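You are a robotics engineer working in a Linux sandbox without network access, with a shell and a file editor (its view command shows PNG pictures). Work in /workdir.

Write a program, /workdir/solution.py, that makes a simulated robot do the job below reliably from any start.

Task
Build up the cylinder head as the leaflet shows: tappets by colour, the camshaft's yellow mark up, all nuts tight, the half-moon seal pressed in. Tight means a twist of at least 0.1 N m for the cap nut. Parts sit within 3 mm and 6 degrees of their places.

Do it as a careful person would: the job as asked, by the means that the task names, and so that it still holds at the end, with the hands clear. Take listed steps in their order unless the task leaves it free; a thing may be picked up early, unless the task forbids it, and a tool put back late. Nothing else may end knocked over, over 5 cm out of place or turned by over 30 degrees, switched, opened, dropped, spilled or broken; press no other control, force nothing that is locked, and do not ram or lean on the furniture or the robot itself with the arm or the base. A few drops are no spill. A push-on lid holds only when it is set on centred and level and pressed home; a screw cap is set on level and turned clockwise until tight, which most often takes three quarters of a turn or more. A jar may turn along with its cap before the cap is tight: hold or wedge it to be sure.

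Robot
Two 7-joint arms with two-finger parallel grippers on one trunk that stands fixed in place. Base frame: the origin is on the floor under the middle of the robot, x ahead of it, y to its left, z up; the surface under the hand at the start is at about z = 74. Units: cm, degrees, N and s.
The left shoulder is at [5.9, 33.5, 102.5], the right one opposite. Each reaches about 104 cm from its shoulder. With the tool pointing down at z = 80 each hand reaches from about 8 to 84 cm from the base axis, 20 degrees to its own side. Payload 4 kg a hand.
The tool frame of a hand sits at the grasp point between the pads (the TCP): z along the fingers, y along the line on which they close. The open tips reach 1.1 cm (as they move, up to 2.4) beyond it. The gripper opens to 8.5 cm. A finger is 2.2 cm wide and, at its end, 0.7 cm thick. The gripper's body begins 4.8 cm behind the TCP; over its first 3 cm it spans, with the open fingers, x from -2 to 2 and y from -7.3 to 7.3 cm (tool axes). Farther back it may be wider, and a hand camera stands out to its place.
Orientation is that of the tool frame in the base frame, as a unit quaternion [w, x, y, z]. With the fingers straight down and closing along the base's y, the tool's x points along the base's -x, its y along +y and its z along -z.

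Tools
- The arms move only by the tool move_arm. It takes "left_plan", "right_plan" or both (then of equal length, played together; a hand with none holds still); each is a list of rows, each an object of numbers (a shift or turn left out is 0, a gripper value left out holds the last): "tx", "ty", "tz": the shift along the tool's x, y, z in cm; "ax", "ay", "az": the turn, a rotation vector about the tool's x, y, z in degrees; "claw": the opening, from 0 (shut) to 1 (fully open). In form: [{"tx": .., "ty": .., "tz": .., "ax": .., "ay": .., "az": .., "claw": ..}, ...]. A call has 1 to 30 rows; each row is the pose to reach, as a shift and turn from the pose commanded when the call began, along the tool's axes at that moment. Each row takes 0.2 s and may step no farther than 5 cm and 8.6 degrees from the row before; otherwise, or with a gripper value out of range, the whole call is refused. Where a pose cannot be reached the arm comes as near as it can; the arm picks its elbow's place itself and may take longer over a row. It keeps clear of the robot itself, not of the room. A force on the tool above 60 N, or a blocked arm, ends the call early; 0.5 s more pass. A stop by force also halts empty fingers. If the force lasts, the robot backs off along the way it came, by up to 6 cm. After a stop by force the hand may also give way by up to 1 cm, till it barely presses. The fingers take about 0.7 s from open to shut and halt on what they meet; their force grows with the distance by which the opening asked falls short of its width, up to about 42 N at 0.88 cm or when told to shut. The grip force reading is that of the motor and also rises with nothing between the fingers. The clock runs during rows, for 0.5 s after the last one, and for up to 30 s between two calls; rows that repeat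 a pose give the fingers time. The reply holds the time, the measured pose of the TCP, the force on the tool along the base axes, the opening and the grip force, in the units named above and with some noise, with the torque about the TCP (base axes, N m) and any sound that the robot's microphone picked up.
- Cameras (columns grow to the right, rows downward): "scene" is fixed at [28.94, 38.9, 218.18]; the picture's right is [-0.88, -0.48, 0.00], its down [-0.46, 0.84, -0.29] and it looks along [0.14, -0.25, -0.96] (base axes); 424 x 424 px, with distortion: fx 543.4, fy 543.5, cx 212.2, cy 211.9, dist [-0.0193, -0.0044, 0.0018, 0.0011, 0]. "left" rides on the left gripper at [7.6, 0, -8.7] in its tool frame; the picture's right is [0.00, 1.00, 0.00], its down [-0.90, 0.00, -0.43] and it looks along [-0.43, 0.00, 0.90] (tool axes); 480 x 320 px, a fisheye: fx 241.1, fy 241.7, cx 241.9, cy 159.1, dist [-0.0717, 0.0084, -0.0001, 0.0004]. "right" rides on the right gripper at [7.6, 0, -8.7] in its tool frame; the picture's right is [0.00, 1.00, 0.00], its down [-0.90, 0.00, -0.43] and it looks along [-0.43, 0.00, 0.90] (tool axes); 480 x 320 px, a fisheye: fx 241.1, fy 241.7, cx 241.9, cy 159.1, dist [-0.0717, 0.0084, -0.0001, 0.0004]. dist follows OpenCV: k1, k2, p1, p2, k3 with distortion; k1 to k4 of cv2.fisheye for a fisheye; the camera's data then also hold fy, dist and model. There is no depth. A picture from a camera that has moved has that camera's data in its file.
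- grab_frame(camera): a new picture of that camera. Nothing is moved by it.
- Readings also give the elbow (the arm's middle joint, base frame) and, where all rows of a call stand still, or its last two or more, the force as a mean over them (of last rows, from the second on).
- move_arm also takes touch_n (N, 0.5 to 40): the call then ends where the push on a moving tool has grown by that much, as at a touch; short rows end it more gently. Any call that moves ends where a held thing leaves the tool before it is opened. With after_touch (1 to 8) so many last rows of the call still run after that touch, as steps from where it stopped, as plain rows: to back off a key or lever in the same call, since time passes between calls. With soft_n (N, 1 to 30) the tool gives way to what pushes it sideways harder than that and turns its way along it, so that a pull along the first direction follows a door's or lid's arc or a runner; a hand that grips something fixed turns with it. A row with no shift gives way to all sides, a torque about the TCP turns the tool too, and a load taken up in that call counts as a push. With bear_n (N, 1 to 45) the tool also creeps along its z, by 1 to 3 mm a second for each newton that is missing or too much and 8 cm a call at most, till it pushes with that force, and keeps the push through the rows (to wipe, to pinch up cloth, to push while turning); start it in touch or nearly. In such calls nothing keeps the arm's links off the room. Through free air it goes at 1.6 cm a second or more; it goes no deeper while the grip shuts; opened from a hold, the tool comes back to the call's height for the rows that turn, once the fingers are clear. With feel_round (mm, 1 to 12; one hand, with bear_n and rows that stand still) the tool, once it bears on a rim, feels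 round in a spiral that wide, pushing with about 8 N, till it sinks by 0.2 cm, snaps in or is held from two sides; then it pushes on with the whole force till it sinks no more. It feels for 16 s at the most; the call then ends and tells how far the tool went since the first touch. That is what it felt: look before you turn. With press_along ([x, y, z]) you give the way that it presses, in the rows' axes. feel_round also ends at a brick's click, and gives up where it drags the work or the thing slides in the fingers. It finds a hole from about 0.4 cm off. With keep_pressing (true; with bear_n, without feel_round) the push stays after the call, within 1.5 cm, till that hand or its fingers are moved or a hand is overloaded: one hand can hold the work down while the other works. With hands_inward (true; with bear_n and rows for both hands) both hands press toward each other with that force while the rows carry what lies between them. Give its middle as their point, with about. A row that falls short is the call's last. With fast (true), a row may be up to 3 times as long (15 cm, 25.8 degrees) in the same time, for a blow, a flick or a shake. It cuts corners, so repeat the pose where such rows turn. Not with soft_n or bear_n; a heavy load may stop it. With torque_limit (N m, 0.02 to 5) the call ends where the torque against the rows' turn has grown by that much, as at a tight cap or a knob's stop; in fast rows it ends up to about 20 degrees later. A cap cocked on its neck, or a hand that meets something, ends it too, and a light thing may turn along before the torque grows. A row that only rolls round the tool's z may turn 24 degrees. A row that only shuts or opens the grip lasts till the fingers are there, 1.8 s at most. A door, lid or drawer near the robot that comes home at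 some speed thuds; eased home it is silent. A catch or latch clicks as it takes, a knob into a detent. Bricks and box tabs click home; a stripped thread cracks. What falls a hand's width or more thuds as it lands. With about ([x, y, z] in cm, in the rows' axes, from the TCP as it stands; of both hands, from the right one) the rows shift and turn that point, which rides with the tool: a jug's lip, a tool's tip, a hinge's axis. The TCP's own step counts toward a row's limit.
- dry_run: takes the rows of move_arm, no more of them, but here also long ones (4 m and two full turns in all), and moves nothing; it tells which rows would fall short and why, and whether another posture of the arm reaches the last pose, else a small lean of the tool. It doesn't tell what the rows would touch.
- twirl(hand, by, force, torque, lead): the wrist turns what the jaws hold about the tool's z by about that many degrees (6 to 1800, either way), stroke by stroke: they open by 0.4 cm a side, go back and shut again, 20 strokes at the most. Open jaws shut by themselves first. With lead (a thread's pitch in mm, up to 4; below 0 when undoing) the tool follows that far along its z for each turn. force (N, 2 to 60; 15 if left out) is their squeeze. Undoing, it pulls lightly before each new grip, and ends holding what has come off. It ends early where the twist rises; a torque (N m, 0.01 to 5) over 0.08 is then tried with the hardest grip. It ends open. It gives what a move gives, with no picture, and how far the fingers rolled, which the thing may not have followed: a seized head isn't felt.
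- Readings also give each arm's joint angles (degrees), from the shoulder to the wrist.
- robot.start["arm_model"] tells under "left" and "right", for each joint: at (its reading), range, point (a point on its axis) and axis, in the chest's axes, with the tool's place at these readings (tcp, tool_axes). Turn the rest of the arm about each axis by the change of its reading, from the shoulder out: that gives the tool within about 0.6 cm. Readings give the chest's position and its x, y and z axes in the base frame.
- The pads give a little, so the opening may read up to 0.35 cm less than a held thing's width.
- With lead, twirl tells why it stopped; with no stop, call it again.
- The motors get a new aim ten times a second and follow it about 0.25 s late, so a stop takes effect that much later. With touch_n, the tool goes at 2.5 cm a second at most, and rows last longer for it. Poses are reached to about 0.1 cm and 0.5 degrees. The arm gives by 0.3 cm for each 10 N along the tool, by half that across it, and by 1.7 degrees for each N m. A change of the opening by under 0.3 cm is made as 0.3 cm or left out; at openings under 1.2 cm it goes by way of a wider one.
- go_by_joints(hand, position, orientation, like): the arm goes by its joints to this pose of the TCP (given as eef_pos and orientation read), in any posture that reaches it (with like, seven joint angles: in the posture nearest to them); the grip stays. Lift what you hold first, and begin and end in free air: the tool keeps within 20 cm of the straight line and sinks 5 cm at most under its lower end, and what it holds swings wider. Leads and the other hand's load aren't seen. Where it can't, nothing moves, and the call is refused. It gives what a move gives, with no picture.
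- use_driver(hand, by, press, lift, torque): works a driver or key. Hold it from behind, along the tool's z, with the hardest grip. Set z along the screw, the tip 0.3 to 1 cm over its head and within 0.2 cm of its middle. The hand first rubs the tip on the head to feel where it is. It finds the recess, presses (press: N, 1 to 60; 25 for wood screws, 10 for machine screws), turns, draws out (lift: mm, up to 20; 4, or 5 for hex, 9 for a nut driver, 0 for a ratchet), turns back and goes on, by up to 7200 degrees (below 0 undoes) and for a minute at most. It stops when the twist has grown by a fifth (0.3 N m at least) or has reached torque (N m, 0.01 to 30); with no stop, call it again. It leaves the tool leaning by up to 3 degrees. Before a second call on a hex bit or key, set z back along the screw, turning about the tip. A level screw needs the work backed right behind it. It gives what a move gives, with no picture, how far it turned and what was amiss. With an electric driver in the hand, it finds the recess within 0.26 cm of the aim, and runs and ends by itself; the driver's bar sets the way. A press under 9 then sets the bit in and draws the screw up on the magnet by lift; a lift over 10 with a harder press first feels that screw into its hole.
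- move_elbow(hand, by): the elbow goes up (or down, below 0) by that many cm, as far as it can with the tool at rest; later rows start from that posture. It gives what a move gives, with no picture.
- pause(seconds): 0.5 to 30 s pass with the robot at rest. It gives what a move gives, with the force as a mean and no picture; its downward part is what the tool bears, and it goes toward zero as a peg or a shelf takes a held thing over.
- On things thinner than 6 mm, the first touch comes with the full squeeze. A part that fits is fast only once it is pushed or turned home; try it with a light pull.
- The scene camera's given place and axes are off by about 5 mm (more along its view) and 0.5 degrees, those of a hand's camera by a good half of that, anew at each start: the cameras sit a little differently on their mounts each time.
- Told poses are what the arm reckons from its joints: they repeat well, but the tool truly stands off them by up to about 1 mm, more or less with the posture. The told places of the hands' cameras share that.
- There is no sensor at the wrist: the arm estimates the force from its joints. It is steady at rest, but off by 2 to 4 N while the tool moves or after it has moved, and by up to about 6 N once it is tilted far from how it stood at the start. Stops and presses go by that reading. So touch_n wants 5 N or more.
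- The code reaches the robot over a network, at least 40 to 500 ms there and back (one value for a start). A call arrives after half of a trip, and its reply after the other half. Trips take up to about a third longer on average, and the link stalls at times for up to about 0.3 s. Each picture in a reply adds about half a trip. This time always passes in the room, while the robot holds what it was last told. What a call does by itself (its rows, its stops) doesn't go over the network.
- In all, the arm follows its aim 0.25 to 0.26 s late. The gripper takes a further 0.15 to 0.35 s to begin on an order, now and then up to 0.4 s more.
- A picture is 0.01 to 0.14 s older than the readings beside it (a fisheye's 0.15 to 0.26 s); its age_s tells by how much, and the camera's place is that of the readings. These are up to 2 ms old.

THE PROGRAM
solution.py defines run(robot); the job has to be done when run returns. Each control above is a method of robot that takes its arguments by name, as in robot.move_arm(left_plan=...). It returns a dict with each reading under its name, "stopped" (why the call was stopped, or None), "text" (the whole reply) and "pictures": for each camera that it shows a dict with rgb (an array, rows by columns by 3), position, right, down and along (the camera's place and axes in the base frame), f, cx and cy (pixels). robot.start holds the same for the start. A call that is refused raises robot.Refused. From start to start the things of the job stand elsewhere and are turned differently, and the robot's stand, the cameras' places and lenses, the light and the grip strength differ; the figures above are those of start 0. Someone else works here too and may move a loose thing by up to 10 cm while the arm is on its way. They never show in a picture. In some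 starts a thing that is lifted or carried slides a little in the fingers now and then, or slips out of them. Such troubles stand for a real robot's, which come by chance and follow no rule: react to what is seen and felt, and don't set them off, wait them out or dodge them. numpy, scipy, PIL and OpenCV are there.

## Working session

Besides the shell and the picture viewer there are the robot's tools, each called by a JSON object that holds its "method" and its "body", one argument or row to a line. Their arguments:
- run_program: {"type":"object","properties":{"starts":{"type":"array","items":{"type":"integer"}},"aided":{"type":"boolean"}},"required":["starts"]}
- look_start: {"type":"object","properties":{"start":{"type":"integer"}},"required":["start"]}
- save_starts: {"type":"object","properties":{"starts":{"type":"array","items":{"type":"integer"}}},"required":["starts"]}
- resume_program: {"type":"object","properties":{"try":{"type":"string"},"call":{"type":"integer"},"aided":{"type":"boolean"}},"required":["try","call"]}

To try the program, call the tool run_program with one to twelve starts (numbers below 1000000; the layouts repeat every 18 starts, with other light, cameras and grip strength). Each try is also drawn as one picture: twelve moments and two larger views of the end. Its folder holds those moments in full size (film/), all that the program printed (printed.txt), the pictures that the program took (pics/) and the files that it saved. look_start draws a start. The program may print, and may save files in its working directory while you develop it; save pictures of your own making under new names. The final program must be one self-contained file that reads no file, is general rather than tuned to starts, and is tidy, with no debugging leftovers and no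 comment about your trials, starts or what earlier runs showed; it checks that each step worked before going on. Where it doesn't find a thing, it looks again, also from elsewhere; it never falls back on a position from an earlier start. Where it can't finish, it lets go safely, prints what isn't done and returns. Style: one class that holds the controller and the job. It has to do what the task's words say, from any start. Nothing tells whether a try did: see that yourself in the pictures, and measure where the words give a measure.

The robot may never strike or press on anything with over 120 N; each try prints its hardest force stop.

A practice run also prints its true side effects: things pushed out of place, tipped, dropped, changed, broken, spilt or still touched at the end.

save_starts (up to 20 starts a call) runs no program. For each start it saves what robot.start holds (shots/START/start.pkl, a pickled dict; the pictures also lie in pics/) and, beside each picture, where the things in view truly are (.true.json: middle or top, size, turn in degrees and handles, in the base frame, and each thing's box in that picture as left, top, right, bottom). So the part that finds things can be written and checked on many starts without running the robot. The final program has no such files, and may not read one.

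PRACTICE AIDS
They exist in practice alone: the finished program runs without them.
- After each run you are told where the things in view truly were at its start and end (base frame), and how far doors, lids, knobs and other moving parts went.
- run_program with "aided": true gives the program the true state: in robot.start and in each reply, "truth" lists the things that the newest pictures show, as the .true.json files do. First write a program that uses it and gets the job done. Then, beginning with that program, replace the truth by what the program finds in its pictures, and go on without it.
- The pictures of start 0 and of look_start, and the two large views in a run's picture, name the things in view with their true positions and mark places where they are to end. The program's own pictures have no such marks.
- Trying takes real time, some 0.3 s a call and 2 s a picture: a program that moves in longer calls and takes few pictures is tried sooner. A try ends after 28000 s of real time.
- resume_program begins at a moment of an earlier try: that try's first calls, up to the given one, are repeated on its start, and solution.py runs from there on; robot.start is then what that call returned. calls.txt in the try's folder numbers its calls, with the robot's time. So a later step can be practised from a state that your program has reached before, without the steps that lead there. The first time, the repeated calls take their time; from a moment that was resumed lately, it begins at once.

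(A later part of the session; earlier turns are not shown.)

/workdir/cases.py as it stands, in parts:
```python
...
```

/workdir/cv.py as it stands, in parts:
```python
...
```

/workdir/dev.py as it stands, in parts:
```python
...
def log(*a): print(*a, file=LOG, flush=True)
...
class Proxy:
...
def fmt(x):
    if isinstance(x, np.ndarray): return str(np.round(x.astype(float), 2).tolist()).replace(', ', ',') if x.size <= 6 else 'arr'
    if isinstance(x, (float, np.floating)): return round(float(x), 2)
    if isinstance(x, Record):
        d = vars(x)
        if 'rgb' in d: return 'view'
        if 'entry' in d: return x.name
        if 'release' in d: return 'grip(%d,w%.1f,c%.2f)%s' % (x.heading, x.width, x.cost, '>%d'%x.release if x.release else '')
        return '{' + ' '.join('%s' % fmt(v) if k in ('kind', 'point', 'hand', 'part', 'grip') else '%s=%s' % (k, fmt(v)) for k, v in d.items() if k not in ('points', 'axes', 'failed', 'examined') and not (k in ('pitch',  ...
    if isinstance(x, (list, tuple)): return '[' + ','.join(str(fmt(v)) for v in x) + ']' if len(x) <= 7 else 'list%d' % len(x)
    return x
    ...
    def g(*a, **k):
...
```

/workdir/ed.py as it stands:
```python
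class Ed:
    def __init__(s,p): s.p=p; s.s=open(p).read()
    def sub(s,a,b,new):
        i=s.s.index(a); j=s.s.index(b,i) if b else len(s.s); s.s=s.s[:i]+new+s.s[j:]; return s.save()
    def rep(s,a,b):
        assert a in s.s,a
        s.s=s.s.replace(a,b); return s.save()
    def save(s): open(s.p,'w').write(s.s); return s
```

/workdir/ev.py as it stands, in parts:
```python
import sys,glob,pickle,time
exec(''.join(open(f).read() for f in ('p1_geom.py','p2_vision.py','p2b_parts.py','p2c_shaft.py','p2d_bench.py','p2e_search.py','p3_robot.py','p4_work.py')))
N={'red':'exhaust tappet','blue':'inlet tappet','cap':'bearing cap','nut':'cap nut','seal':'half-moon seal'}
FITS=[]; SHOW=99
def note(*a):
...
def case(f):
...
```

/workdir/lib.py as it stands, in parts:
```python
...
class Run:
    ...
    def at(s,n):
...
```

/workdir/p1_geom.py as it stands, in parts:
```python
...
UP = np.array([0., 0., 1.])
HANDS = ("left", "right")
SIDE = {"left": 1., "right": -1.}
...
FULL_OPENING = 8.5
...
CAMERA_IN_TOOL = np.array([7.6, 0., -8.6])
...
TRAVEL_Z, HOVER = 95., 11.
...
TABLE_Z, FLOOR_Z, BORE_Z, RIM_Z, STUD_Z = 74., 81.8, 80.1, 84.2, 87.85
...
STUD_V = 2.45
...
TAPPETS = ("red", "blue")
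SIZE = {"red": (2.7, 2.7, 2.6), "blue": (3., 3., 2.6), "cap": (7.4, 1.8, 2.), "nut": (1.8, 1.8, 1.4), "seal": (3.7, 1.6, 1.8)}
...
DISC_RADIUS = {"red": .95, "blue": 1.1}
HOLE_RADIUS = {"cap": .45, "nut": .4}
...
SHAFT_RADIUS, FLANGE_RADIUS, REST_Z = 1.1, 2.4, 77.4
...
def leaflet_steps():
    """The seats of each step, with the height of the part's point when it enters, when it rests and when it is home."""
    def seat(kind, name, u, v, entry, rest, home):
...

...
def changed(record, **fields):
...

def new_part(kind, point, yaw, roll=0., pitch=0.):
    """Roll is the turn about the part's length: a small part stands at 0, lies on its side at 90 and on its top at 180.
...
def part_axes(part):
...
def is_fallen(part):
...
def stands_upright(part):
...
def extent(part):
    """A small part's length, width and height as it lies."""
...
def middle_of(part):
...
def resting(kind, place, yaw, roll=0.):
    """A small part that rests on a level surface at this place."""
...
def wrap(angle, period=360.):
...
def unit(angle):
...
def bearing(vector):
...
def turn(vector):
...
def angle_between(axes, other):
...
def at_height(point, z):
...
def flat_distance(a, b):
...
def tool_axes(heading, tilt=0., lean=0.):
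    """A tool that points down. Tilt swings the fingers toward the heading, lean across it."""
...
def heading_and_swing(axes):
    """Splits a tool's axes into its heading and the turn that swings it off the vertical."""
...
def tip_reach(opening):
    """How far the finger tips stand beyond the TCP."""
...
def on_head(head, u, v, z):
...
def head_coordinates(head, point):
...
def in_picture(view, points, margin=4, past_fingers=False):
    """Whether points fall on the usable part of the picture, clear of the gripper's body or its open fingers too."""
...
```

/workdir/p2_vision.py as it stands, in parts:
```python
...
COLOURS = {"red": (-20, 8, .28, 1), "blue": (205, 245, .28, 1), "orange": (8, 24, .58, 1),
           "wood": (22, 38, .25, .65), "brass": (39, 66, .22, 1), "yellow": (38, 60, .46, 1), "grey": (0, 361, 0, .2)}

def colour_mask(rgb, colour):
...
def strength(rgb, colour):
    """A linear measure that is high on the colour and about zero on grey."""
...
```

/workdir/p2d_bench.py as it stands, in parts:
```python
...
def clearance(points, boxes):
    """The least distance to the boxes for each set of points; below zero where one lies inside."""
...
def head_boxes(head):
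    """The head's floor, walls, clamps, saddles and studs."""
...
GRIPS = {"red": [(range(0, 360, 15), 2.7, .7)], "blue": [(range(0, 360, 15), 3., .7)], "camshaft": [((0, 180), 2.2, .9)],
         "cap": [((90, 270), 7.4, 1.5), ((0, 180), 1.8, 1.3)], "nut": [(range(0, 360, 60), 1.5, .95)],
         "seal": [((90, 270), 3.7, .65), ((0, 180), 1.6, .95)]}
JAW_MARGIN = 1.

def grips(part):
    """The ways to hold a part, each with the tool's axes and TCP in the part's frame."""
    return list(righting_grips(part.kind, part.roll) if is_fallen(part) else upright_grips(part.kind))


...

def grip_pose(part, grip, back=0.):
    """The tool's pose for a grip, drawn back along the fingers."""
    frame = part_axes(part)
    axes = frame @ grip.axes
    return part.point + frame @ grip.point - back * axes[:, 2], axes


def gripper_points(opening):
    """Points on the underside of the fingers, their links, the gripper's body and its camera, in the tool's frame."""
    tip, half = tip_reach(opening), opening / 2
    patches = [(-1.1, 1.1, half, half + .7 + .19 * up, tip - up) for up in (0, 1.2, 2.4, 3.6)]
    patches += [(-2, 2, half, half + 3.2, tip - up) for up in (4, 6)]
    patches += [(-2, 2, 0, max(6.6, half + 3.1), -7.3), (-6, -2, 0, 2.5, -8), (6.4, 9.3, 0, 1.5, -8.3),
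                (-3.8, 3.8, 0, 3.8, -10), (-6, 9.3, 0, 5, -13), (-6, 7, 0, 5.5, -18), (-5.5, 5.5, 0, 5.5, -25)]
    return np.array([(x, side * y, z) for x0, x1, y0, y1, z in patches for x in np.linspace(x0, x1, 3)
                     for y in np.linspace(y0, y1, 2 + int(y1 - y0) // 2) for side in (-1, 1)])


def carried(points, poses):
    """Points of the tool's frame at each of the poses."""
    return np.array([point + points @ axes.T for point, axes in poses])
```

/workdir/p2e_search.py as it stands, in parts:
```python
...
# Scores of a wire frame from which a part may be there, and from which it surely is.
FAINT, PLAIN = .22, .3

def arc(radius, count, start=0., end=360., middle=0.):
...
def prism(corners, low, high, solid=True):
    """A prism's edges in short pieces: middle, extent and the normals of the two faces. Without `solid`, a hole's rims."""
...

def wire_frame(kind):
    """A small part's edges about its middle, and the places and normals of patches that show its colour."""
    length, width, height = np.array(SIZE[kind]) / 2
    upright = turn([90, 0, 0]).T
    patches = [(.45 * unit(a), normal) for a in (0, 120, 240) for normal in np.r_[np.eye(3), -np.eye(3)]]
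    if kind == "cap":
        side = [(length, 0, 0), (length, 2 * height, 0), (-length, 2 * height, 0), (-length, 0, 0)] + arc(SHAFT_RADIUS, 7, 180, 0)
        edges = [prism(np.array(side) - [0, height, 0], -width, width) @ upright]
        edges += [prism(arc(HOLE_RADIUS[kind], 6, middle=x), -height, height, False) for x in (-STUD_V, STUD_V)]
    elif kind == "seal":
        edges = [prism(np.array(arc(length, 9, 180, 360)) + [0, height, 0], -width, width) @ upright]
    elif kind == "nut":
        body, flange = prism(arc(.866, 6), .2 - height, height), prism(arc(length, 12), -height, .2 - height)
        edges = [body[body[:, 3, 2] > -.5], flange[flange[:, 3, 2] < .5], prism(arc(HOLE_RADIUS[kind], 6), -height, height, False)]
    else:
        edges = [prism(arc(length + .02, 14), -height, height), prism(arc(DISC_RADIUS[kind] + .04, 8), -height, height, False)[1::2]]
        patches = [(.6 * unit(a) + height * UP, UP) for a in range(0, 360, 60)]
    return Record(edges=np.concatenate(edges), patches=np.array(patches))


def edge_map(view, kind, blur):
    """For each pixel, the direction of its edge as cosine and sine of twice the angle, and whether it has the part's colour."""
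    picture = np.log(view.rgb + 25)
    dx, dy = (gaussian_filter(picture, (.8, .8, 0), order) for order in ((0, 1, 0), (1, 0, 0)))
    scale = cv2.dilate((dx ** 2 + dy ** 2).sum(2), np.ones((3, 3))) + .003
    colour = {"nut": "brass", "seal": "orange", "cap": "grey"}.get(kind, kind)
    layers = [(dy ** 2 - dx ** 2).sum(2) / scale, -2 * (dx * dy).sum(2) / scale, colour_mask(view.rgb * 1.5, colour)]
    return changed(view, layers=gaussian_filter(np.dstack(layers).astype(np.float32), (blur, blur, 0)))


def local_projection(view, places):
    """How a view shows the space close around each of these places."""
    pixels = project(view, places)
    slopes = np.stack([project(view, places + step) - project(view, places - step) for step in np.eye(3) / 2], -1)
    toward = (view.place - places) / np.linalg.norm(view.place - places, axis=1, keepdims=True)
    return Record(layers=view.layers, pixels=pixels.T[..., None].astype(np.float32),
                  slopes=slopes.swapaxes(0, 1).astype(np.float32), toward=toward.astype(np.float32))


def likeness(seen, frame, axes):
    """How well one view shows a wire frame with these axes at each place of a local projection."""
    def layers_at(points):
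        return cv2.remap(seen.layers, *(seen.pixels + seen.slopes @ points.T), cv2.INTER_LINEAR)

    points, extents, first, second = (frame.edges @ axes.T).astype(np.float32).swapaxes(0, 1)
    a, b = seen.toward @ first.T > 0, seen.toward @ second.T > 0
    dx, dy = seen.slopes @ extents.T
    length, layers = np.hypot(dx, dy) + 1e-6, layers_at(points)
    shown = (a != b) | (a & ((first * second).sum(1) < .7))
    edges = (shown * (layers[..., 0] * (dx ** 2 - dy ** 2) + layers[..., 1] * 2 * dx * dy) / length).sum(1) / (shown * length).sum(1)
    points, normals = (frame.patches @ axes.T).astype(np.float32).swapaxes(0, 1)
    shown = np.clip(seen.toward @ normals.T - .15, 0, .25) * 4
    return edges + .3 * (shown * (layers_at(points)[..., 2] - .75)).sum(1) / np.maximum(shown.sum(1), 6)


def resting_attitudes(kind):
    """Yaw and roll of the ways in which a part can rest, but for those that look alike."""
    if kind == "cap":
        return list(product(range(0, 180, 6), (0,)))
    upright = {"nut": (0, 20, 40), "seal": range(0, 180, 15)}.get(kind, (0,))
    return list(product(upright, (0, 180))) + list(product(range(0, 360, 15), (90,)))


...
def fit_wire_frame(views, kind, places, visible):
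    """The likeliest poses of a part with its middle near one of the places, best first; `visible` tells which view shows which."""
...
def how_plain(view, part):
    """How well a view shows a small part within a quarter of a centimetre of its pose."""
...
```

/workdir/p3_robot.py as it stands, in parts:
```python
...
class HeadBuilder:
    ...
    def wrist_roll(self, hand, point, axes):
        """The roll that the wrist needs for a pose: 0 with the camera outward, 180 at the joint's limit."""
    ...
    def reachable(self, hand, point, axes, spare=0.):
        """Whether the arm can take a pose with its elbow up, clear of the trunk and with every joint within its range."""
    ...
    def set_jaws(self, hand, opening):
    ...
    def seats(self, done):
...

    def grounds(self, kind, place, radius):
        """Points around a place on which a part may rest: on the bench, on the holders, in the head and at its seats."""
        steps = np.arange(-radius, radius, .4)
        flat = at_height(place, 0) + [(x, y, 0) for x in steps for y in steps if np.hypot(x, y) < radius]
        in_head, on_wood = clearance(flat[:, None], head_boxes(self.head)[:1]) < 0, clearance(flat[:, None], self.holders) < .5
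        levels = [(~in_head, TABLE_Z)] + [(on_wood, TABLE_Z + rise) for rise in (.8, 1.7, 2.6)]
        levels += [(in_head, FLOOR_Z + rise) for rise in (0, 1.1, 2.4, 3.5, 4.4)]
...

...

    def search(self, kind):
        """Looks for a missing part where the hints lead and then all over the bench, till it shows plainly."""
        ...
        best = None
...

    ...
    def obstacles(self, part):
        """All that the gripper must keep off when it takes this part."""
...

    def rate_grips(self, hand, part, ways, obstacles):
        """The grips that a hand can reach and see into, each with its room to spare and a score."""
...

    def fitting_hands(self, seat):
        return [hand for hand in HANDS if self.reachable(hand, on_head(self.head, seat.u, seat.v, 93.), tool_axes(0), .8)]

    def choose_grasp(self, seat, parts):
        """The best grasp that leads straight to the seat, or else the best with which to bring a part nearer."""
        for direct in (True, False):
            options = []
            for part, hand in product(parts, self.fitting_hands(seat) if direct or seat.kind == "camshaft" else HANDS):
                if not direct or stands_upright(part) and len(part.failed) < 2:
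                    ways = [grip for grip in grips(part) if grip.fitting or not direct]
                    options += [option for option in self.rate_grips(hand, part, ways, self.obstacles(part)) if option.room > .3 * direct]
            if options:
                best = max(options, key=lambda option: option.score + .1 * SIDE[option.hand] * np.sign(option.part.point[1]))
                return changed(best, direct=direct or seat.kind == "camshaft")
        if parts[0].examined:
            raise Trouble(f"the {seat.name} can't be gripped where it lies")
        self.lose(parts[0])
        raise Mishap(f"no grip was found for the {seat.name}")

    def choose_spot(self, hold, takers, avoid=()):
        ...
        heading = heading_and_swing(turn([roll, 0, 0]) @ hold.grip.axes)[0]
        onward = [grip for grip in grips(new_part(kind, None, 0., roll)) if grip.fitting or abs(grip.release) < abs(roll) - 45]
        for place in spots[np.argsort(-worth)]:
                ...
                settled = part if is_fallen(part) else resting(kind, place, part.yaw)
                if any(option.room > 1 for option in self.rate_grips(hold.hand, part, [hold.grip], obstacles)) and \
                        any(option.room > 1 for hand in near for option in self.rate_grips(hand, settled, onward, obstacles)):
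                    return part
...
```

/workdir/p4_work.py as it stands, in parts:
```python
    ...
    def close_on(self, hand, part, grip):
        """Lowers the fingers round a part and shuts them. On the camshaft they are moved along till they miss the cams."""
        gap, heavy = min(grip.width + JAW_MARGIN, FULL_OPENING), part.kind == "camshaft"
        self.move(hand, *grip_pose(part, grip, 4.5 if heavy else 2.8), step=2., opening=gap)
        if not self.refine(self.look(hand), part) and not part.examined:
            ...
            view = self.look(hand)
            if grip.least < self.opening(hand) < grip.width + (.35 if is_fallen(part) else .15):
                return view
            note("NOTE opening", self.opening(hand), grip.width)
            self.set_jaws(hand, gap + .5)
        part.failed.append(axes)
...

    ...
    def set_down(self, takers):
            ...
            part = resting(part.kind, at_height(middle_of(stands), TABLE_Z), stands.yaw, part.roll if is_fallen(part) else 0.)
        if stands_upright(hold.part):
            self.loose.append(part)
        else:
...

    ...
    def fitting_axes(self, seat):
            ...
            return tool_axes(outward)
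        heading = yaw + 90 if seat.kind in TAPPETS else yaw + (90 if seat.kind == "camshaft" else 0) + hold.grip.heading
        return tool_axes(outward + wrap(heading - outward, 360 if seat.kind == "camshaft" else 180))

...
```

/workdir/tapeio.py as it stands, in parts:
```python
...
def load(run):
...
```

View /workdir/v/m.png

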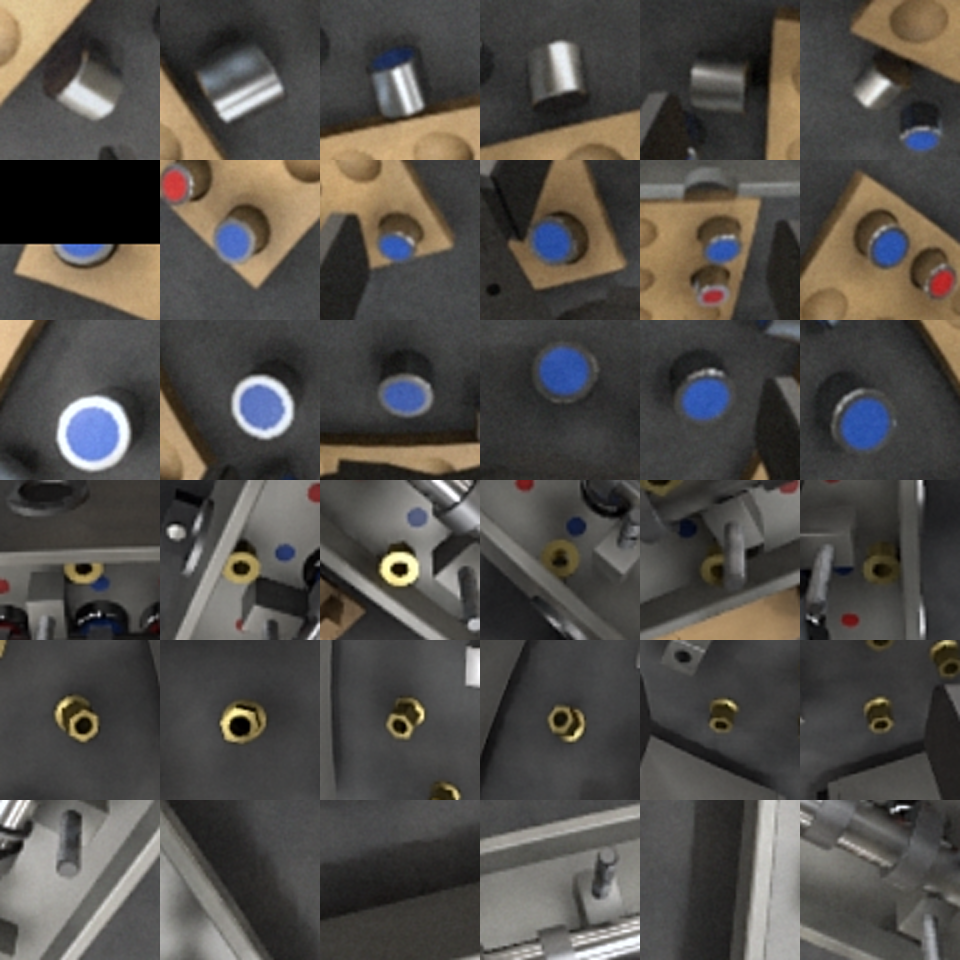

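```bash
cd /workdir && python3 - <<'E'
from ed import Ed
s=Ed('p2e_search.py')
s.sub('def wire_frame','def local_projection','''def wire_frame(kind):
    """A small part's edges about its middle, and the places and normals of patches that show its colour or bare steel."""
    length, width, height = np.array(SIZE[kind]) / 2
    upright = turn([90, 0, 0]).T
    patches, bare = [(.45 * unit(a), normal) for a in (0, 120, 240) for normal in np.r_[np.eye(3), -np.eye(3)]], []
    if kind == "cap":
        side = [(length, 0, 0), (length, 2 * height, 0), (-length, 2 * height, 0), (-length, 0, 0)] + arc(SHAFT_RADIUS, 7, 180, 0)
        edges = [prism(np.array(side) - [0, height, 0], -width, width) @ upright]
        edges += [prism(arc(HOLE_RADIUS[kind], 6, middle=x), -height, height, False) for x in (-STUD_V, STUD_V)]
        patches = [(x * unit(0) + width * normal, normal) for x in (-3.3, -1.5, 1.5, 3.3) for normal in (UP, -UP, unit(90), unit(270))]
    elif kind == "seal":
        edges = [prism(np.array(arc(length, 9, 180, 360)) + [0, height, 0], -width, width) @ upright]
    elif kind == "nut":
        body, flange = prism(arc(.8, 6), .2 - height, height), prism(arc(length, 12), -height, .2 - height)
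        edges = [body[body[:, 3, 2] > -.5], flange[flange[:, 3, 2] < .5], prism(arc(HOLE_RADIUS[kind], 6), -height, height, False)]
    else:
        edges = [prism(arc(length + .02, 14), -height, height), prism(arc(DISC_RADIUS[kind] + .04, 8), -height, height, False)[1::2]]
        patches, bare = ([(.6 * unit(a) + height * face, face) for a in range(0, 360, 60)] for face in (UP, -UP))
    edges = np.concatenate(edges)
    lengthwise = np.abs(edges[:, 1, 0]) > .7
    return Record(edges=edges, weights=np.where(lengthwise & (kind == "cap"), .25, 1.).astype(np.float32), streaky=kind in TAPPETS,
                  patches=np.array(patches + bare), layers=np.array([2] * len(patches) + [3] * len(bare)))


def edge_map(view, kind, blur):
    """For each pixel: its edge's direction as cosine and sine of twice the angle, whether it has the part's colour, and whether none."""
    picture, light = np.log(view.rgb + 25), strength(view.rgb, "light")
    dx, dy = (gaussian_filter(picture, (.8, .8, 0), order) for order in ((0, 1, 0), (1, 0, 0)))
    scale = cv2.dilate((dx ** 2 + dy ** 2).sum(2), np.ones((3, 3))) + .003
    grey = np.ptp(view.rgb, axis=2) < .22 * light + 5
    if kind == "cap":
        own = grey & (light > 1.1 * cv2.blur(light, (61, 61)))
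    else:
        own = colour_mask(view.rgb * 1.5, {"nut": "brass", "seal": "orange"}.get(kind, kind))
    layers = [(dy ** 2 - dx ** 2).sum(2) / scale, -2 * (dx * dy).sum(2) / scale, own, grey]
    return changed(view, layers=gaussian_filter(np.dstack(layers).astype(np.float32), (blur, blur, 0)))


''')
s.sub('    shown = (a != b) |','def resting_att','''    creases = ((first * second).sum(1) < .7) | frame.streaky & (first[:, 2] > .6)
    shown = ((a != b) | a & creases) * frame.weights
    edges = (shown * (layers[..., 0] * (dx ** 2 - dy ** 2) + layers[..., 1] * 2 * dx * dy) / length).sum(1) / (shown * length).sum(1)
    points, normals = (frame.patches @ axes.T).astype(np.float32).swapaxes(0, 1)
    shown = np.clip(seen.toward @ normals.T - .15, 0, .35) / .35 * (1 + normals[:, 2]) / 2
    colours = layers_at(points)[:, np.arange(len(points)), frame.layers]
    return edges + .3 * (shown * (colours - .75)).sum(1) / np.maximum(shown.sum(1), 4)


''')
r=Ed('p3_robot.py')
r.sub('    def grounds(','    def search(','''    def grounds(self, place, radius):
        """Points around a place on which a part may rest: on the bench, on the holders and in the head."""
        steps = np.arange(-radius, radius, .4)
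        flat = at_height(place, 0) + [(x, y, 0) for x in steps for y in steps if np.hypot(x, y) < radius]
        in_head, on_wood = clearance(flat[:, None], head_boxes(self.head)[:1]) < 0, clearance(flat[:, None], self.holders) < .5
        levels = [(~in_head, TABLE_Z)] + [(on_wood, TABLE_Z + rise) for rise in (.8, 1.7, 2.6)]
        levels += [(in_head, FLOOR_Z + rise) for rise in (0, 1.1, 2.4, 3.5, 4.4)]
        return np.vstack([flat[where] + z * UP for where, z in levels])

    def make_out(self, views, kind, place, radius):
        """What looks most like an unlisted part of this kind around a place or at its seats, in any attitude, or None."""
        rise, solids, grounds = (SIZE[kind][1] + SIZE[kind][2]) / 4, self.solids(), self.grounds(place, radius)
        step = next(step for step in self.steps if any(seat.kind == kind for seat in step))
        at_seats = np.array([on_head(self.head, seat.u, seat.v, z - rise) for seat in step if not seat.done
                             for z in np.linspace(seat.z, seat.entry, 4)])
        places = grounds + rise * UP
        places = np.vstack([places[clearance(places[:, None], solids) > .5 * rise], at_seats])
        screens = [b for b in head_boxes(self.head) + self.leaflet if b.half.max() > 5]
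        visible = np.array([in_picture(view, places, 12, True) & (np.linalg.norm(places - view.place, axis=1) < 36)
                            & (clearance(np.linspace(places + rise * UP, view.place, 32, axis=1)[:, 1:20], screens) > .1)
                            for view in views], bool).reshape(len(views), len(places))
        enough = visible.sum(0) >= 2

        def plausible(fit):
            middle = middle_of(fit)
            borne = np.linalg.norm(grounds - middle + extent(fit)[2] / 2 * UP, axis=1).min() < .8
            return borne and clearance(middle[None], solids) > .5 * rise or np.linalg.norm(at_seats - middle, axis=1).min() < .6

        fits = list(filter(plausible, fit_wire_frame(views, kind, places[enough], visible[:, enough])))
        note("made out", place, len(views), [f for k, f in enumerate(fits) if all(flat_distance(middle_of(f), middle_of(g)) > 1 or angle_between(part_axes(f), part_axes(g)) > 60 for g in fits[:k])][:SHOW])
        return fits[0] if fits and fits[0].score > FAINT else None

''')
Ed('p2_vision.py').rep(', "grey": (0, 361, 0, .2)}','}')
E
export OMP_NUM_THREADS=1 OPENBLAS_NUM_THREADS=1; time python3 ev.py cap nut red blue seal
```

```text
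== cap 19 t4.8 maxerr 0.18
 tilt 0 .29 .30(alt.30 13_05156 d0) .31 .33 .40
 tilt 30 .30 .33 .34
 tilt 150 
 false 0.23 10_00953 ([12.6, -4.1, 82.4], 0) 0.21 10_00831 ([-3.6, 10.1, 75.6], 9) 0.18 13_04979 ([-40.9, -26.1, 75.2], 15) 0.17 13_05074 ([-4.6, -0.1, 86.7], 0)
== nut 40 t2.0 maxerr 0.14
 tilt 0 .38 .39 .39 .40 .40 .42 .42 .46
 tilt 30 .37 .42 .45
 tilt 150 .23(alt.27 10_01253 d12) .27 .33 .33 .34 .37 .37 .38 .45
 false 0.21 10_01621 ([62.7, 22.0, 75.8], 136) 0.17 10_01253 ([-5.8, -5.6, 85.1], 0) 0.13 10_01293 ([7.8, -2.5, 87.1], 89) 0.11 10_01233 ([17.0, -6.4, 74.7], 0)
== red 73 t2.0 maxerr 0.12
 tilt 0 .52 .53 .53 .53 .55 .55 .55 .56
 tilt 30 .27(alt.25 13_00881 d11) .32 .34 .34 .34 .36 .36 .36 .37
 tilt 150 
 false 0.39 13_03332 ([35.6, -13.3, 75.3], 180) 0.35 13_01876 ([34.1, -13.3, 75.4], 89) 0.34 13_02815 ([50.4, -10.7, 75.4], 89) 0.33 13_01918 ([34.1, -13.3, 75.4], 89)
== blue 54 t2.4 maxerr 0.16
 tilt 0 .51 .52 .52 .54 .54 .54 .55 .55
 tilt 30 .29(alt.28 13_00208 d7) .31(alt.30 13_00247 d6) .32 .32 .33 .34 .34 .36 .39
 tilt 150 .43
 false 0.29 13_04439 ([11.4, 0.1, 83.1], 180) 0.27 13_00507 ([-1.3, -4.6, 86.1], 180) 0.27 13_00408 ([11.4, 0.4, 83.1], 180) 0.27 13_04336 ([1.4, -4.5, 85.8], 180)
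== seal 6 t2.0 maxerr 0.16
 tilt 0 .40 .44
 tilt 30 
 tilt 150 
 false 0.54 10_01661 ([-21.7, -0.7, 74.8], 89) 0.53 10_01715 ([-28.3, -9.0, 74.8], 89) 0.52 10_01680 ([-21.7, -0.7, 74.8], 89) 0.44 10_01754 ([-30.0, -18.8, 74.9], 0)
real	3m53.358s
user	7m25.031s
sys	0m4.199s
```

```bash
cd /workdir && python3 - <<'E'
from ed import Ed
s=Ed('p2e_search.py')
s.rep('''    shown = np.clip(seen.toward @ normals.T - .15, 0, .35) / .35 * (1 + normals[:, 2]) / 2
    colours = layers_at(points)[:, np.arange(len(points)), frame.layers]
    return edges + .3 * (shown * (colours - .75)).sum(1) / np.maximum(shown.sum(1), 4)''','''    shown = np.clip(4 * seen.toward @ normals.T - .6, 0, 1) * (normals[:, 2] > (.5 if frame.kind == "cap" else -1))
    colours = layers_at(points)[:, np.arange(len(points)), 2 + frame.bare] - np.where(frame.bare, 1, .75)
    return edges + .3 * (shown * colours).sum(1) / np.maximum(shown.sum(1), 4)''')
s.rep('frame.streaky &','(frame.kind in TAPPETS) &')
s.rep('''    return Record(edges=edges, weights=np.where(lengthwise & (kind == "cap"), .25, 1.).astype(np.float32), streaky=kind in TAPPETS,
                  patches=np.array(patches + bare), layers=np.array([2] * len(patches) + [3] * len(bare)))''','''    return Record(kind=kind, edges=edges, weights=np.where(lengthwise & (kind == "cap"), .3, 1.).astype(np.float32),
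                  patches=np.array(patches + bare), bare=np.arange(len(patches + bare)) >= len(patches))''')
E
cat > t4.py <<'E'
from ev import *
for c in sys.argv[1:]:
    j,V,kind,place,radius,tr=case(glob.glob(f'cases/*{c}*')[0]); j.make_out(V,kind,place,radius)
    print(c,[(t['centre'],t['tilt']) for t in tr],[(np.round(middle_of(p),1).tolist(),int(p.roll),round(p.score,2)) for p in FITS[:3]])
E
python3 t4.py 13_05156 10_00953; python3 cv.py 13_05156: 13_04922: 10_00953:12.6,-4.1,82.4
```

```text
13_05156 [([71.3, -15.9, 75.0], 0)] [([71.4, -16.0, 75.0], 0, 0.36), ([71.4, -16.0, 75.0], 0, 0.36), ([71.3, -16.0, 74.9], -90, 0.3)]
10_00953 [([36.1, -5.4, 74.9], 90)] [([61.9, 16.1, 82.4], 0, 0.23), ([74.5, 5.8, 74.4], 0, 0.2), ([61.9, 16.1, 82.4], -90, 0.19)]
```

View /workdir/v/m.png

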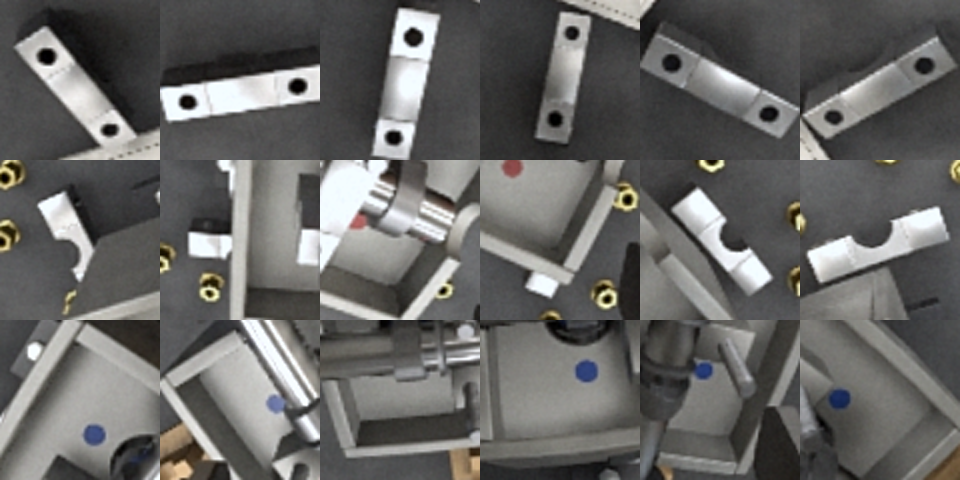

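```bash
cd /workdir && python3 - <<'E'
from ed import Ed
Ed('p2e_search.py').rep('FAINT, PLAIN = .22, .3','FAINT, PLAIN = .21, .26')
b=Ed('p2d_bench.py')
b.sub('def grips(','def grip_pose','''def new_grip(axes, point, width, cost, **fields):
    """A way to hold a part, with the tool's axes and TCP in the part's frame.

    The jaws come down with `gap` between them and must shut to between `least` and `width`.
    `release` is the roll in which the part is set down from this grip.
    """
    usual = dict(gap=min(width + JAW_MARGIN, FULL_OPENING), least=width - .4, release=0., fitting=False, square=True)
    return Record(axes=axes, point=point, width=width, cost=cost, **{**usual, **fields})


def grips(part):
    return list(righting_grips(part.kind, part.roll) if is_fallen(part) else upright_grips(part.kind))


def upright_grips(kind):
    slants = [(0, 0.)] if kind == "camshaft" else product((0, 10, -10, 20, -20, 30, -30), (0., .5, -.5))
    for (tilt, shift), (number, (headings, width, depth)) in product(slants, enumerate(GRIPS[kind])):
        fitting = number == 0 and tilt == 0 and shift == 0
        depth += .25 if kind in TAPPETS and not fitting else 0
        spare = .15 if kind in ("nut", "cap") else .4
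        beyond = min(depth / 2, (depth / 2 + spare - 1.1 * np.sin(np.radians(abs(tilt)))) / np.cos(np.radians(tilt)))
        for heading in headings:
            axes = tool_axes(heading, tilt)
            point = axes @ [shift, 0, beyond - tip_reach(width)] - depth / 2 * UP
            yield new_grip(axes, point, width, abs(tilt) / 100 + abs(shift) / 2, fitting=fitting)


def righting_grips(kind, roll):
    """Grips across a fallen part's length, from which it can be set down nearer to upright."""
    length, _, height = extent(new_part(kind, None, 0., roll))
    depth = .6 if kind == "seal" else SIZE[kind][2] / 2
    above_ground = depth if abs(roll) > 135 else height / 2
    for heading, tilt in product((90, 270), (15, -15, 25, -25, 40, -40)):
        beyond = min(.7, (above_ground - .12 - .6 * np.sin(np.radians(abs(tilt)))) / np.cos(np.radians(tilt)))
        axes = turn([-roll, 0, 0]) @ tool_axes(heading, tilt)
        release = next(r for r in (0, 15, -15, 90, -90, 180) if (turn([r, 0, 0]) @ axes)[2, 2] < -np.cos(np.radians(51)))
        if abs(release) < abs(roll) - 30:
            yield new_grip(axes, axes @ [.5 * np.sign(tilt), 0, beyond - tip_reach(length)] - depth * UP, length + .2,
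                           abs(release) / 60 + abs(tilt) / 400, least=length - .7, release=release, square=False)


def cramped_grips(part):
    """Grips at all angles and with the jaws barely open, to get a part out of a tight spot as it lies."""
    frame, edges = part_axes(changed(part, yaw=0.)), wire_frame(part.kind).edges[:, 0]
    headings = range(0, 360, 90 if part.kind in ("cap", "seal") else 15)
    depths = (.3,) if abs(wrap(part.roll, 180)) > 45 and part.kind != "cap" else (.3, .6 - extent(part)[2] / 2)
    for heading, tilt, lean in product(headings, range(-40, 41, 10), (0, 10, -10, 20, -20)):
        axes = frame.T @ tool_axes(heading, tilt, lean)
        width, breadth = np.ceil(5 * np.ptp(edges @ axes[:, 1])) / 5, np.ptp(edges @ axes[:, 0])
        for shift, beyond in product((0, .4, -.4, .75, -.75) + ((2, -2) if breadth > 5 else ()), depths):
            yield new_grip(axes, axes @ [shift, 0, beyond - tip_reach(width)] - SIZE[part.kind][2] / 2 * UP, width + .2,
                           abs(lean) / 80 + abs(tilt) / 400 + min(abs(shift), 1) ** 2 / 3 + (beyond < .3) / 10, gap=width + .5,
                           least=min(SIZE[part.kind]) - .5, release=90 * round(part.roll / 90), square=False)


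''')
b.sub('    patches += [(-2, 2, half, half + 3.2','def carried','''    patches += [(-2, 2, half, half + 1.4, tip - 3.9), (-1.5, 1.5, half + 2, half + 2.7, tip - 4.4), (-2, 2, half, half + 3.1, tip - 5.1),
                (-2, 2, 0, max(6.6, half + 3.1), -7.3), (-6, -2, 0, 2.5, -8), (6.4, 9.3, 0, 1.5, -8.3),
                (-3.8, 3.8, 0, 3.8, -10), (-6, 9.3, 0, 5, -13), (-6, 7, 0, 5.5, -18), (-5.5, 5.5, 0, 5.5, -25)]

    def spaced(low, high, z):
        return np.linspace(low, high, 1 + int(np.ceil((high - low) / (1.1 if z > -7 else 3))))

    return np.array([(x, side * y, z) for x0, x1, y0, y1, z in patches
                     for x in spaced(x0, x1, z) for y in spaced(y0, y1, z) for side in (-1, 1)])


''')
r=Ed('p3_robot.py')
r.sub('    def rate_grips','    def fitting_hands','''    def rate_grips(self, hands, part, ways, obstacles):
        """The grips that the hands can reach and see into, each with its room to spare and a score."""
        near = [b for b in obstacles if clearance(part.point[None], [b]) < 28 and b.point[2] > part.point[2] - 4]
        tall = [b for b in near if b.point[2] > part.point[2] + 2]
        ends = [part.point + side * (STUD_V if part.kind == "cap" else 0) * unit(part.yaw) for side in (-1, 1)]
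        rated = []
        for gap in {grip.gap for grip in ways}:
            alike, body = [(grip, grip_pose(part, grip)) for grip in ways if grip.gap == gap], gripper_points(gap)
            for points in (body[:12], body[12:60], np.concatenate([body - back * UP for back in (0, HOVER / 2, HOVER)])):
                placed = carried(points, [pose for _, pose in alike]).reshape(-1, len(points), 3)
                rooms = np.where(placed[..., 2].min(1) > TABLE_Z + .05, clearance(placed, near), 0)
                alike, rooms = [way for way, room in zip(alike, rooms) if room > .1], rooms[rooms > .1]
            cameras = carried(CAMERA_IN_TOOL[None] - 2 * UP, [pose for _, pose in alike]).reshape(-1, 3)
            sights = clearance(np.concatenate([np.linspace(end, cameras, 12, axis=1)[:, 2:] for end in ends], axis=1), tall)
            for hand, ((grip, (point, axes)), room, sight) in product(hands, zip(alike, rooms, sights)):
                if (sight > .7 or part.examined) and all(self.reachable(hand, point - back * axes[:, 2], axes, .5) for back in (0, HOVER)):
                    roll = abs(self.wrist_roll(hand, point, axes))
                    score = min(room, 1.2) - grip.cost - roll / 600 - .3 * (roll > 145) - .2 * (sight < .7)
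                    score -= sum(max(1 - angle_between(axes, tried) / 45, 0) for tried in part.failed)
                    rated.append(Record(hand=hand, part=part, grip=grip, room=room, score=score))
        return rated

''')
r.sub('    def choose_grasp','        if parts[0].examined','''    def choose_grasp(self, seat, parts):
        """The best grasp that leads straight to the seat, or else the best with which to bring a part to a better place."""
        heavy = seat.kind == "camshaft"
        for manner in ("direct", "indirect") if heavy else ("direct", "indirect", "cramped"):
            direct, options = manner == "direct", []
            for part in parts:
                ways = [grip for grip in grips(part) if not direct or grip.fitting and stands_upright(part) and len(part.failed) < 2]
                ways += cramped_grips(part) if manner == "cramped" and part.examined else []
                options += self.rate_grips(self.fitting_hands(seat) if direct or heavy else HANDS, part, ways, self.obstacles(part))
            options = [option for option in options if manner == "cramped" or option.room > .3 and len(option.part.failed) < 3]
            if options:
                best = max(options, key=lambda option: option.score + .1 * SIDE[option.hand] * np.sign(option.part.point[1]))
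                return changed(best, direct=direct or heavy)
''')
r.rep('if grip.fitting or abs(grip.release) < abs(roll) - 45]','if grip.fitting or not grip.square]')
r.rep('self.rate_grips(hold.hand, part, [hold.grip], obstacles)','self.rate_grips([hold.hand], part, [hold.grip], obstacles)')
r.rep('for hand in near for option in self.rate_grips(hand, settled, onward, obstacles))','for option in self.rate_grips(near, settled, onward, obstacles))')
w=Ed('p4_work.py')
w.rep('        gap, heavy = min(grip.width + JAW_MARGIN, FULL_OPENING), part.kind == "camshaft"','        heavy = part.kind == "camshaft"').rep('step=2., opening=gap)','step=2., opening=grip.gap)').rep('self.set_jaws(hand, gap + .5)','self.set_jaws(hand, grip.gap + .5 * heavy)')
w.rep('grip.width + (.35 if is_fallen(part) else .15)','grip.width + .15')
w.rep('        if stands_upright(hold.part):\n','        if stands_upright(hold.part) and hold.grip.square:\n')
w.rep('+ hold.grip.heading','+ bearing(hold.grip.axes[:, 0])')
Ed('dev.py').rep('(x.heading, x.width, x.cost,','(bearing(x.axes[:, 0]), x.width, x.cost,')
E
cat > t5.py <<'E'
from ev import *
j,*_=case(glob.glob('cases/*13_05694*')[0]); j.loose=[]
def setup(kind):
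    done=True
    for step in j.steps:
        if any(s.kind==kind for s in step): done=False
        for s in step: s.done=done
def trial(a):
    kind,where,k=a; rng=np.random.default_rng(k); setup(kind); j.loose=[]
    while 1:
        u,v,z=(rng.uniform(-15,15),rng.uniform(-5.6,5.6),FLOOR_Z) if where=='in' else (rng.uniform(-19,19),rng.uniform(-14,9),TABLE_Z)
        p=resting(kind,on_head(j.head,u,v,z),rng.uniform(0,360),[0,90,180][k%3]); p.examined=True
        pts=middle_of(p)+wire_frame(kind).edges[:,0]@part_axes(p).T*.98+.03*UP
        if clearance(pts,j.solids()+j.holders)>0: break
    j.loose=[p]; t=time.time()
    try: g=j.choose_grasp(Record(kind=kind,u=0,v=0,name=kind),[p]); r='D' if g.direct else 'C' if g.grip.gap<g.grip.width+.4 else 'I'
    except Trouble: r='-'
    return r,(round(u,1),round(v,1),int(p.roll)),time.time()-t
import multiprocessing as mp
for kind,where,n in (('nut','in',60),('nut','out',30),('blue','in',24),('blue','out',18),('cap','in',12),('cap','out',18),('seal','in',12)):
    with mp.Pool(2) as P: R=P.map(trial,[(kind,where,k) for k in range(n)],1)
    print(kind,where,''.join(sorted(r[0] for r in R)),'tmax %.0f'%max(r[2] for r in R),[r[1] for r in R if r[0]=='-'][:8],flush=True)
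E
export OMP_NUM_THREADS=1 OPENBLAS_NUM_THREADS=1; time timeout 570 python3 t5.py
```

```text
nut in -------------------------------------------CCCCCCCCCCCCCCCCI tmax 1 [(4.1, -2.6, 0), (13.5, -2.1, 90), (-2.1, 3.2, 90), (-6.9, 4.3, 180), (-11.3, -3.5, 0), (3.8, 4.4, 90), (-2.3, -2.7, 180), (13.7, -3.3, 90)]
nut out --CCCCCCCCCCCCCCCCCCCCCCCDIIII tmax 11 [(14.1, -7.4, 0), (-6.7, 7.4, 0)]
blue in -CCCCCCCCCCCCCCCCCCDDDDI tmax 6 [(13.0, -4.0, 90)]
blue out -CCCCCCCCCCCDDDIII tmax 14 [(-6.6, 8.7, 180)]
cap in -CCCCCCCCCCI tmax 0 [(4.7, 4.3, 0)]
cap out ----CCCCCCCCCDIIII tmax 3 [(-4.1, -9.7, 180), (-2.4, -9.3, 180), (2.0, 8.9, 90), (3.8, -9.7, 90)]
real	9m30.012s
user	7m51.465s
sys	0m9.151s
```

```bash
cd /workdir && pkill -f t5.py; sed -i '/^import multiprocessing/,$d' t5.py && cat > t6.py <<'E'
from t5 import *
setup('nut')
for u,v,roll in((4.1,-2.6,0),(-11.3,-3.5,0),(3.8,4.4,90),(13.7,-3.3,90)):
    p=resting('nut',on_head(j.head,u,v,FLOOR_Z),j.head.yaw,roll); p.examined=True; j.loose=[p]
    G=list(cramped_grips(p)); obs=j.obstacles(p); obs=[b for b in obs if clearance(p.point[None],[b])<15]; R=[]
    for gap in {g.gap for g in G}:
        A=[g for g in G if g.gap==gap]; P=carried(gripper_points(gap),[grip_pose(p,g) for g in A]); r=clearance(P,obs); R+=list(zip(r,A,P))
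    R.sort(key=lambda x:-x[0]); r,g,P=R[0]; c=np.array([clearance(P[:,None],[b]) for b in obs]); i,k=np.unravel_index(c.argmin(),c.shape)
    print(u,v,len(G),sorted({round(g.gap,1) for g in G}),[round(x[0],2) for x in R[:4]],np.round(heading_and_swing(grip_pose(p,g)[1])[0]-j.head.yaw),np.round(heading_and_swing(grip_pose(p,g)[1])[1]),np.round([*head_coordinates(j.head,obs[i].point),obs[i].point[2]],1),obs[i].half,np.round(gripper_points(g.gap)[k],1), len(j.rate_grips(HANDS,p,G,j.obstacles(p))))
E
timeout 300 python3 t6.py
```

```text
4.1 -2.6 10800 [np.float64(2.3), np.float64(2.5)] [np.float64(0.18), np.float64(0.18), np.float64(0.12), np.float64(0.12)] -0.0 [ -2. -20.   0.] [ 0.   0.  81.8] [16.   6.4] [-1.1 -1.2  2.4] 8
-11.3 -3.5 10800 [np.float64(2.3), np.float64(2.5)] [np.float64(-0.03), np.float64(-0.03), np.float64(-0.06), np.float64(-0.06)] 165.0 [19. -7.  0.] [-8.8  0.  84.2] [0.9 3.7] [0.  2.  2.4] 0
3.8 4.4 5400 [np.float64(2.1), np.float64(2.3), np.float64(2.5), np.float64(2.7)] [np.float64(0.4), np.float64(0.4), np.float64(0.23), np.float64(0.23)] -0.0 [ 2. 20. -0.] [ 0.   6.  84.2] [16.   0.4] [1.1 2.2 0. ] 0
13.7 -3.3 5400 [np.float64(2.1), np.float64(2.3), np.float64(2.5), np.float64(2.7)] [np.float64(0.05), np.float64(0.05), np.float64(0.05), np.float64(0.05)] 90.0 [ -1. -10.   0.] [11.4  0.  82.7] [1.5 1.5] [-1.1  1.8  2.4] 0
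```

```bash
cd /workdir && grep -h seated runs/016*/log.txt | awk '{a[$3]=a[$3]" "$4} END{for(k in a) print k,a[k]}'; for r in 10 13; do tail -22 runs/016_start$r/log.txt | grep -e ' in ' -e seal -e blocked -e call -e hold | cut -c1-200 | tail -13; grep -e ' mark ' -e HOLD runs/016_start$r/log.txt | cut -c1-100; done; python3 -c "
import pickle; d=pickle.load(open('shots/0/start.pkl','rb')); print(d['arm_model']['left']['range'])"
```

```text
cap  0.37 0.35 0.35
nut  0.26 0.33 0.23 0.23 0.28
red  0.36 0.35 0.34 0.35 0.33
seal  0.32 0.33
blue  0.27 0.3 0.3 0.31 0.3 0.26
      #1769 hold [-0.0,-0.0,-0.0] 0.0
      #1773 hold [0.02,-0.0,0.0] 0.14
      #1775 in [0.0,0.04,0.29] [0.2,-0.2,2.0]
   !! call 1775 move_arm stopped in row 2 (right hand): it sank and bears again, or is held from two sides; the commanded pose is now the measured one | heard None
   .. call 1775 move_arm ['the right tool went since the first touch: [-0.01, 0.0, -0.41]']
      #1776 blocked, felt round
      #1776 in [-0.04,0.03,-0.1] [0.2,-0.5,0.5]
      #1780 seated seal 0.32
      #1783 seal touch [0.02,0.03,0.06]
   !! call 1783 move_arm  | heard snap
      #1784 seal 20 [-0.0,0.03,-0.06] [-6.9,-4.3,21.0] snap
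      #1786 seal touch [-0.0,0.03,-0.05]
[1643-1786 t3169] fit [half-moon seal] -> None
      #797 mark {roll=0.0 shift=0.0 score=0.3}
      #5787 hold [0.01,-0.0,0.0] 0.12
      #5789 in [0.03,0.03,0.39] [-0.6,0.6,0.1]
   !! call 5789 move_arm stopped in row 2 (right hand): it sank and bears again, or is held from two sides; the commanded pose is now the measured one | heard None
   .. call 5789 move_arm ['the right tool went since the first touch: [0.11, -0.07, -0.22]']
      #5790 blocked, felt round
      #5790 in [0.31,-0.06,-0.13] [-1.0,1.3,-1.2]
      #5794 seated seal 0.33
      #5797 seal touch [-0.06,0.07,0.12]
      #5798 seal 20 [0.04,0.08,0.11] [-5.4,-0.5,19.1] None
   !! call 5798 move_arm  | heard snap
      #5799 seal 30 [-0.02,0.07,-0.03] [-10.3,-4.4,30.9] snap
      #5801 seal touch [-0.05,0.07,-0.02]
[5731-5801 t10460] fit [half-moon seal] -> None
      #4794 mark {roll=0.0 shift=-0.02 score=0.35}
[[-175.0, 175.0], [-126.0, 126.0], [-175.0, 175.0], [2.0, 145.0], [-175.0, 175.0], [-117.0, 117.0], [-175.0, 175.0]]
```

```bash
cd /workdir && cat > t7.py <<'E'
exec(open('lib.py').read())
import collections
D=collections.defaultdict(list)
for r in ('016_start10','016_start13','011_start4'):
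    R=Run(r); seats={s.name:s for st in leaflet_steps() for s in st}
    for m in re.finditer(r'#(\d+) seated .*?\] fit \[(.*?)\] -> None',R.log,re.S):
        f=R.at(int(m[1])-1); s0=seats[m[2]]; s0.done=True
        for s in seats.values():
            if s.kind=='camshaft' or np.hypot(s.u-s0.u,s.v-s0.v)>9.5 or (s.done and s is not s0): continue
            if s.kind!=s0.kind and not (s.kind in TAPPETS and s0.kind in TAPPETS) and not (s.kind,s0.kind) in (('seal','nut'),('nut','cap')): continue
            p=new_part(s.kind,on_head(f.head,s.u,s.v,s.rest if s.kind=='nut' and s.done else s.z),f.head.yaw)
            if in_picture(f.view,p.point,20,True) or s is s0: D[s.kind,s.done].append(round(max(how_plain(f.view,changed(p,yaw=p.yaw+d)) for d in ((0,20,40) if s.kind=='nut' else (0,))),2))
    del R; tape.cache_clear()
for k in sorted(D): print(k,sorted(D[k]))
E
timeout 400 python3 t7.py
```

```text
('blue', False) [-0.12, -0.11, -0.1, -0.08, -0.06, -0.03, -0.0, 0.11]
('blue', True) [0.31, 0.33, 0.34, 0.34, 0.35, 0.35]
('cap', False) [-0.16, 0.1]
('cap', True) [0.32, 0.34, 0.35]
('nut', False) [-0.1, -0.08, -0.08, -0.08, -0.08, -0.08, -0.07, -0.07, -0.06, -0.06, -0.06, -0.05, -0.05, -0.04, -0.04, -0.02, -0.02]
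('nut', True) [0.31, 0.39, 0.41, 0.42, 0.46]
('red', False) [-0.16, -0.15, -0.15, -0.14, -0.11, 0.1, 0.12, 0.13, 0.15, 0.18]
('red', True) [0.36, 0.38, 0.38, 0.38, 0.4]
('seal', False) [-0.11, -0.08, -0.01]
('seal', True) [0.32, 0.33]
```

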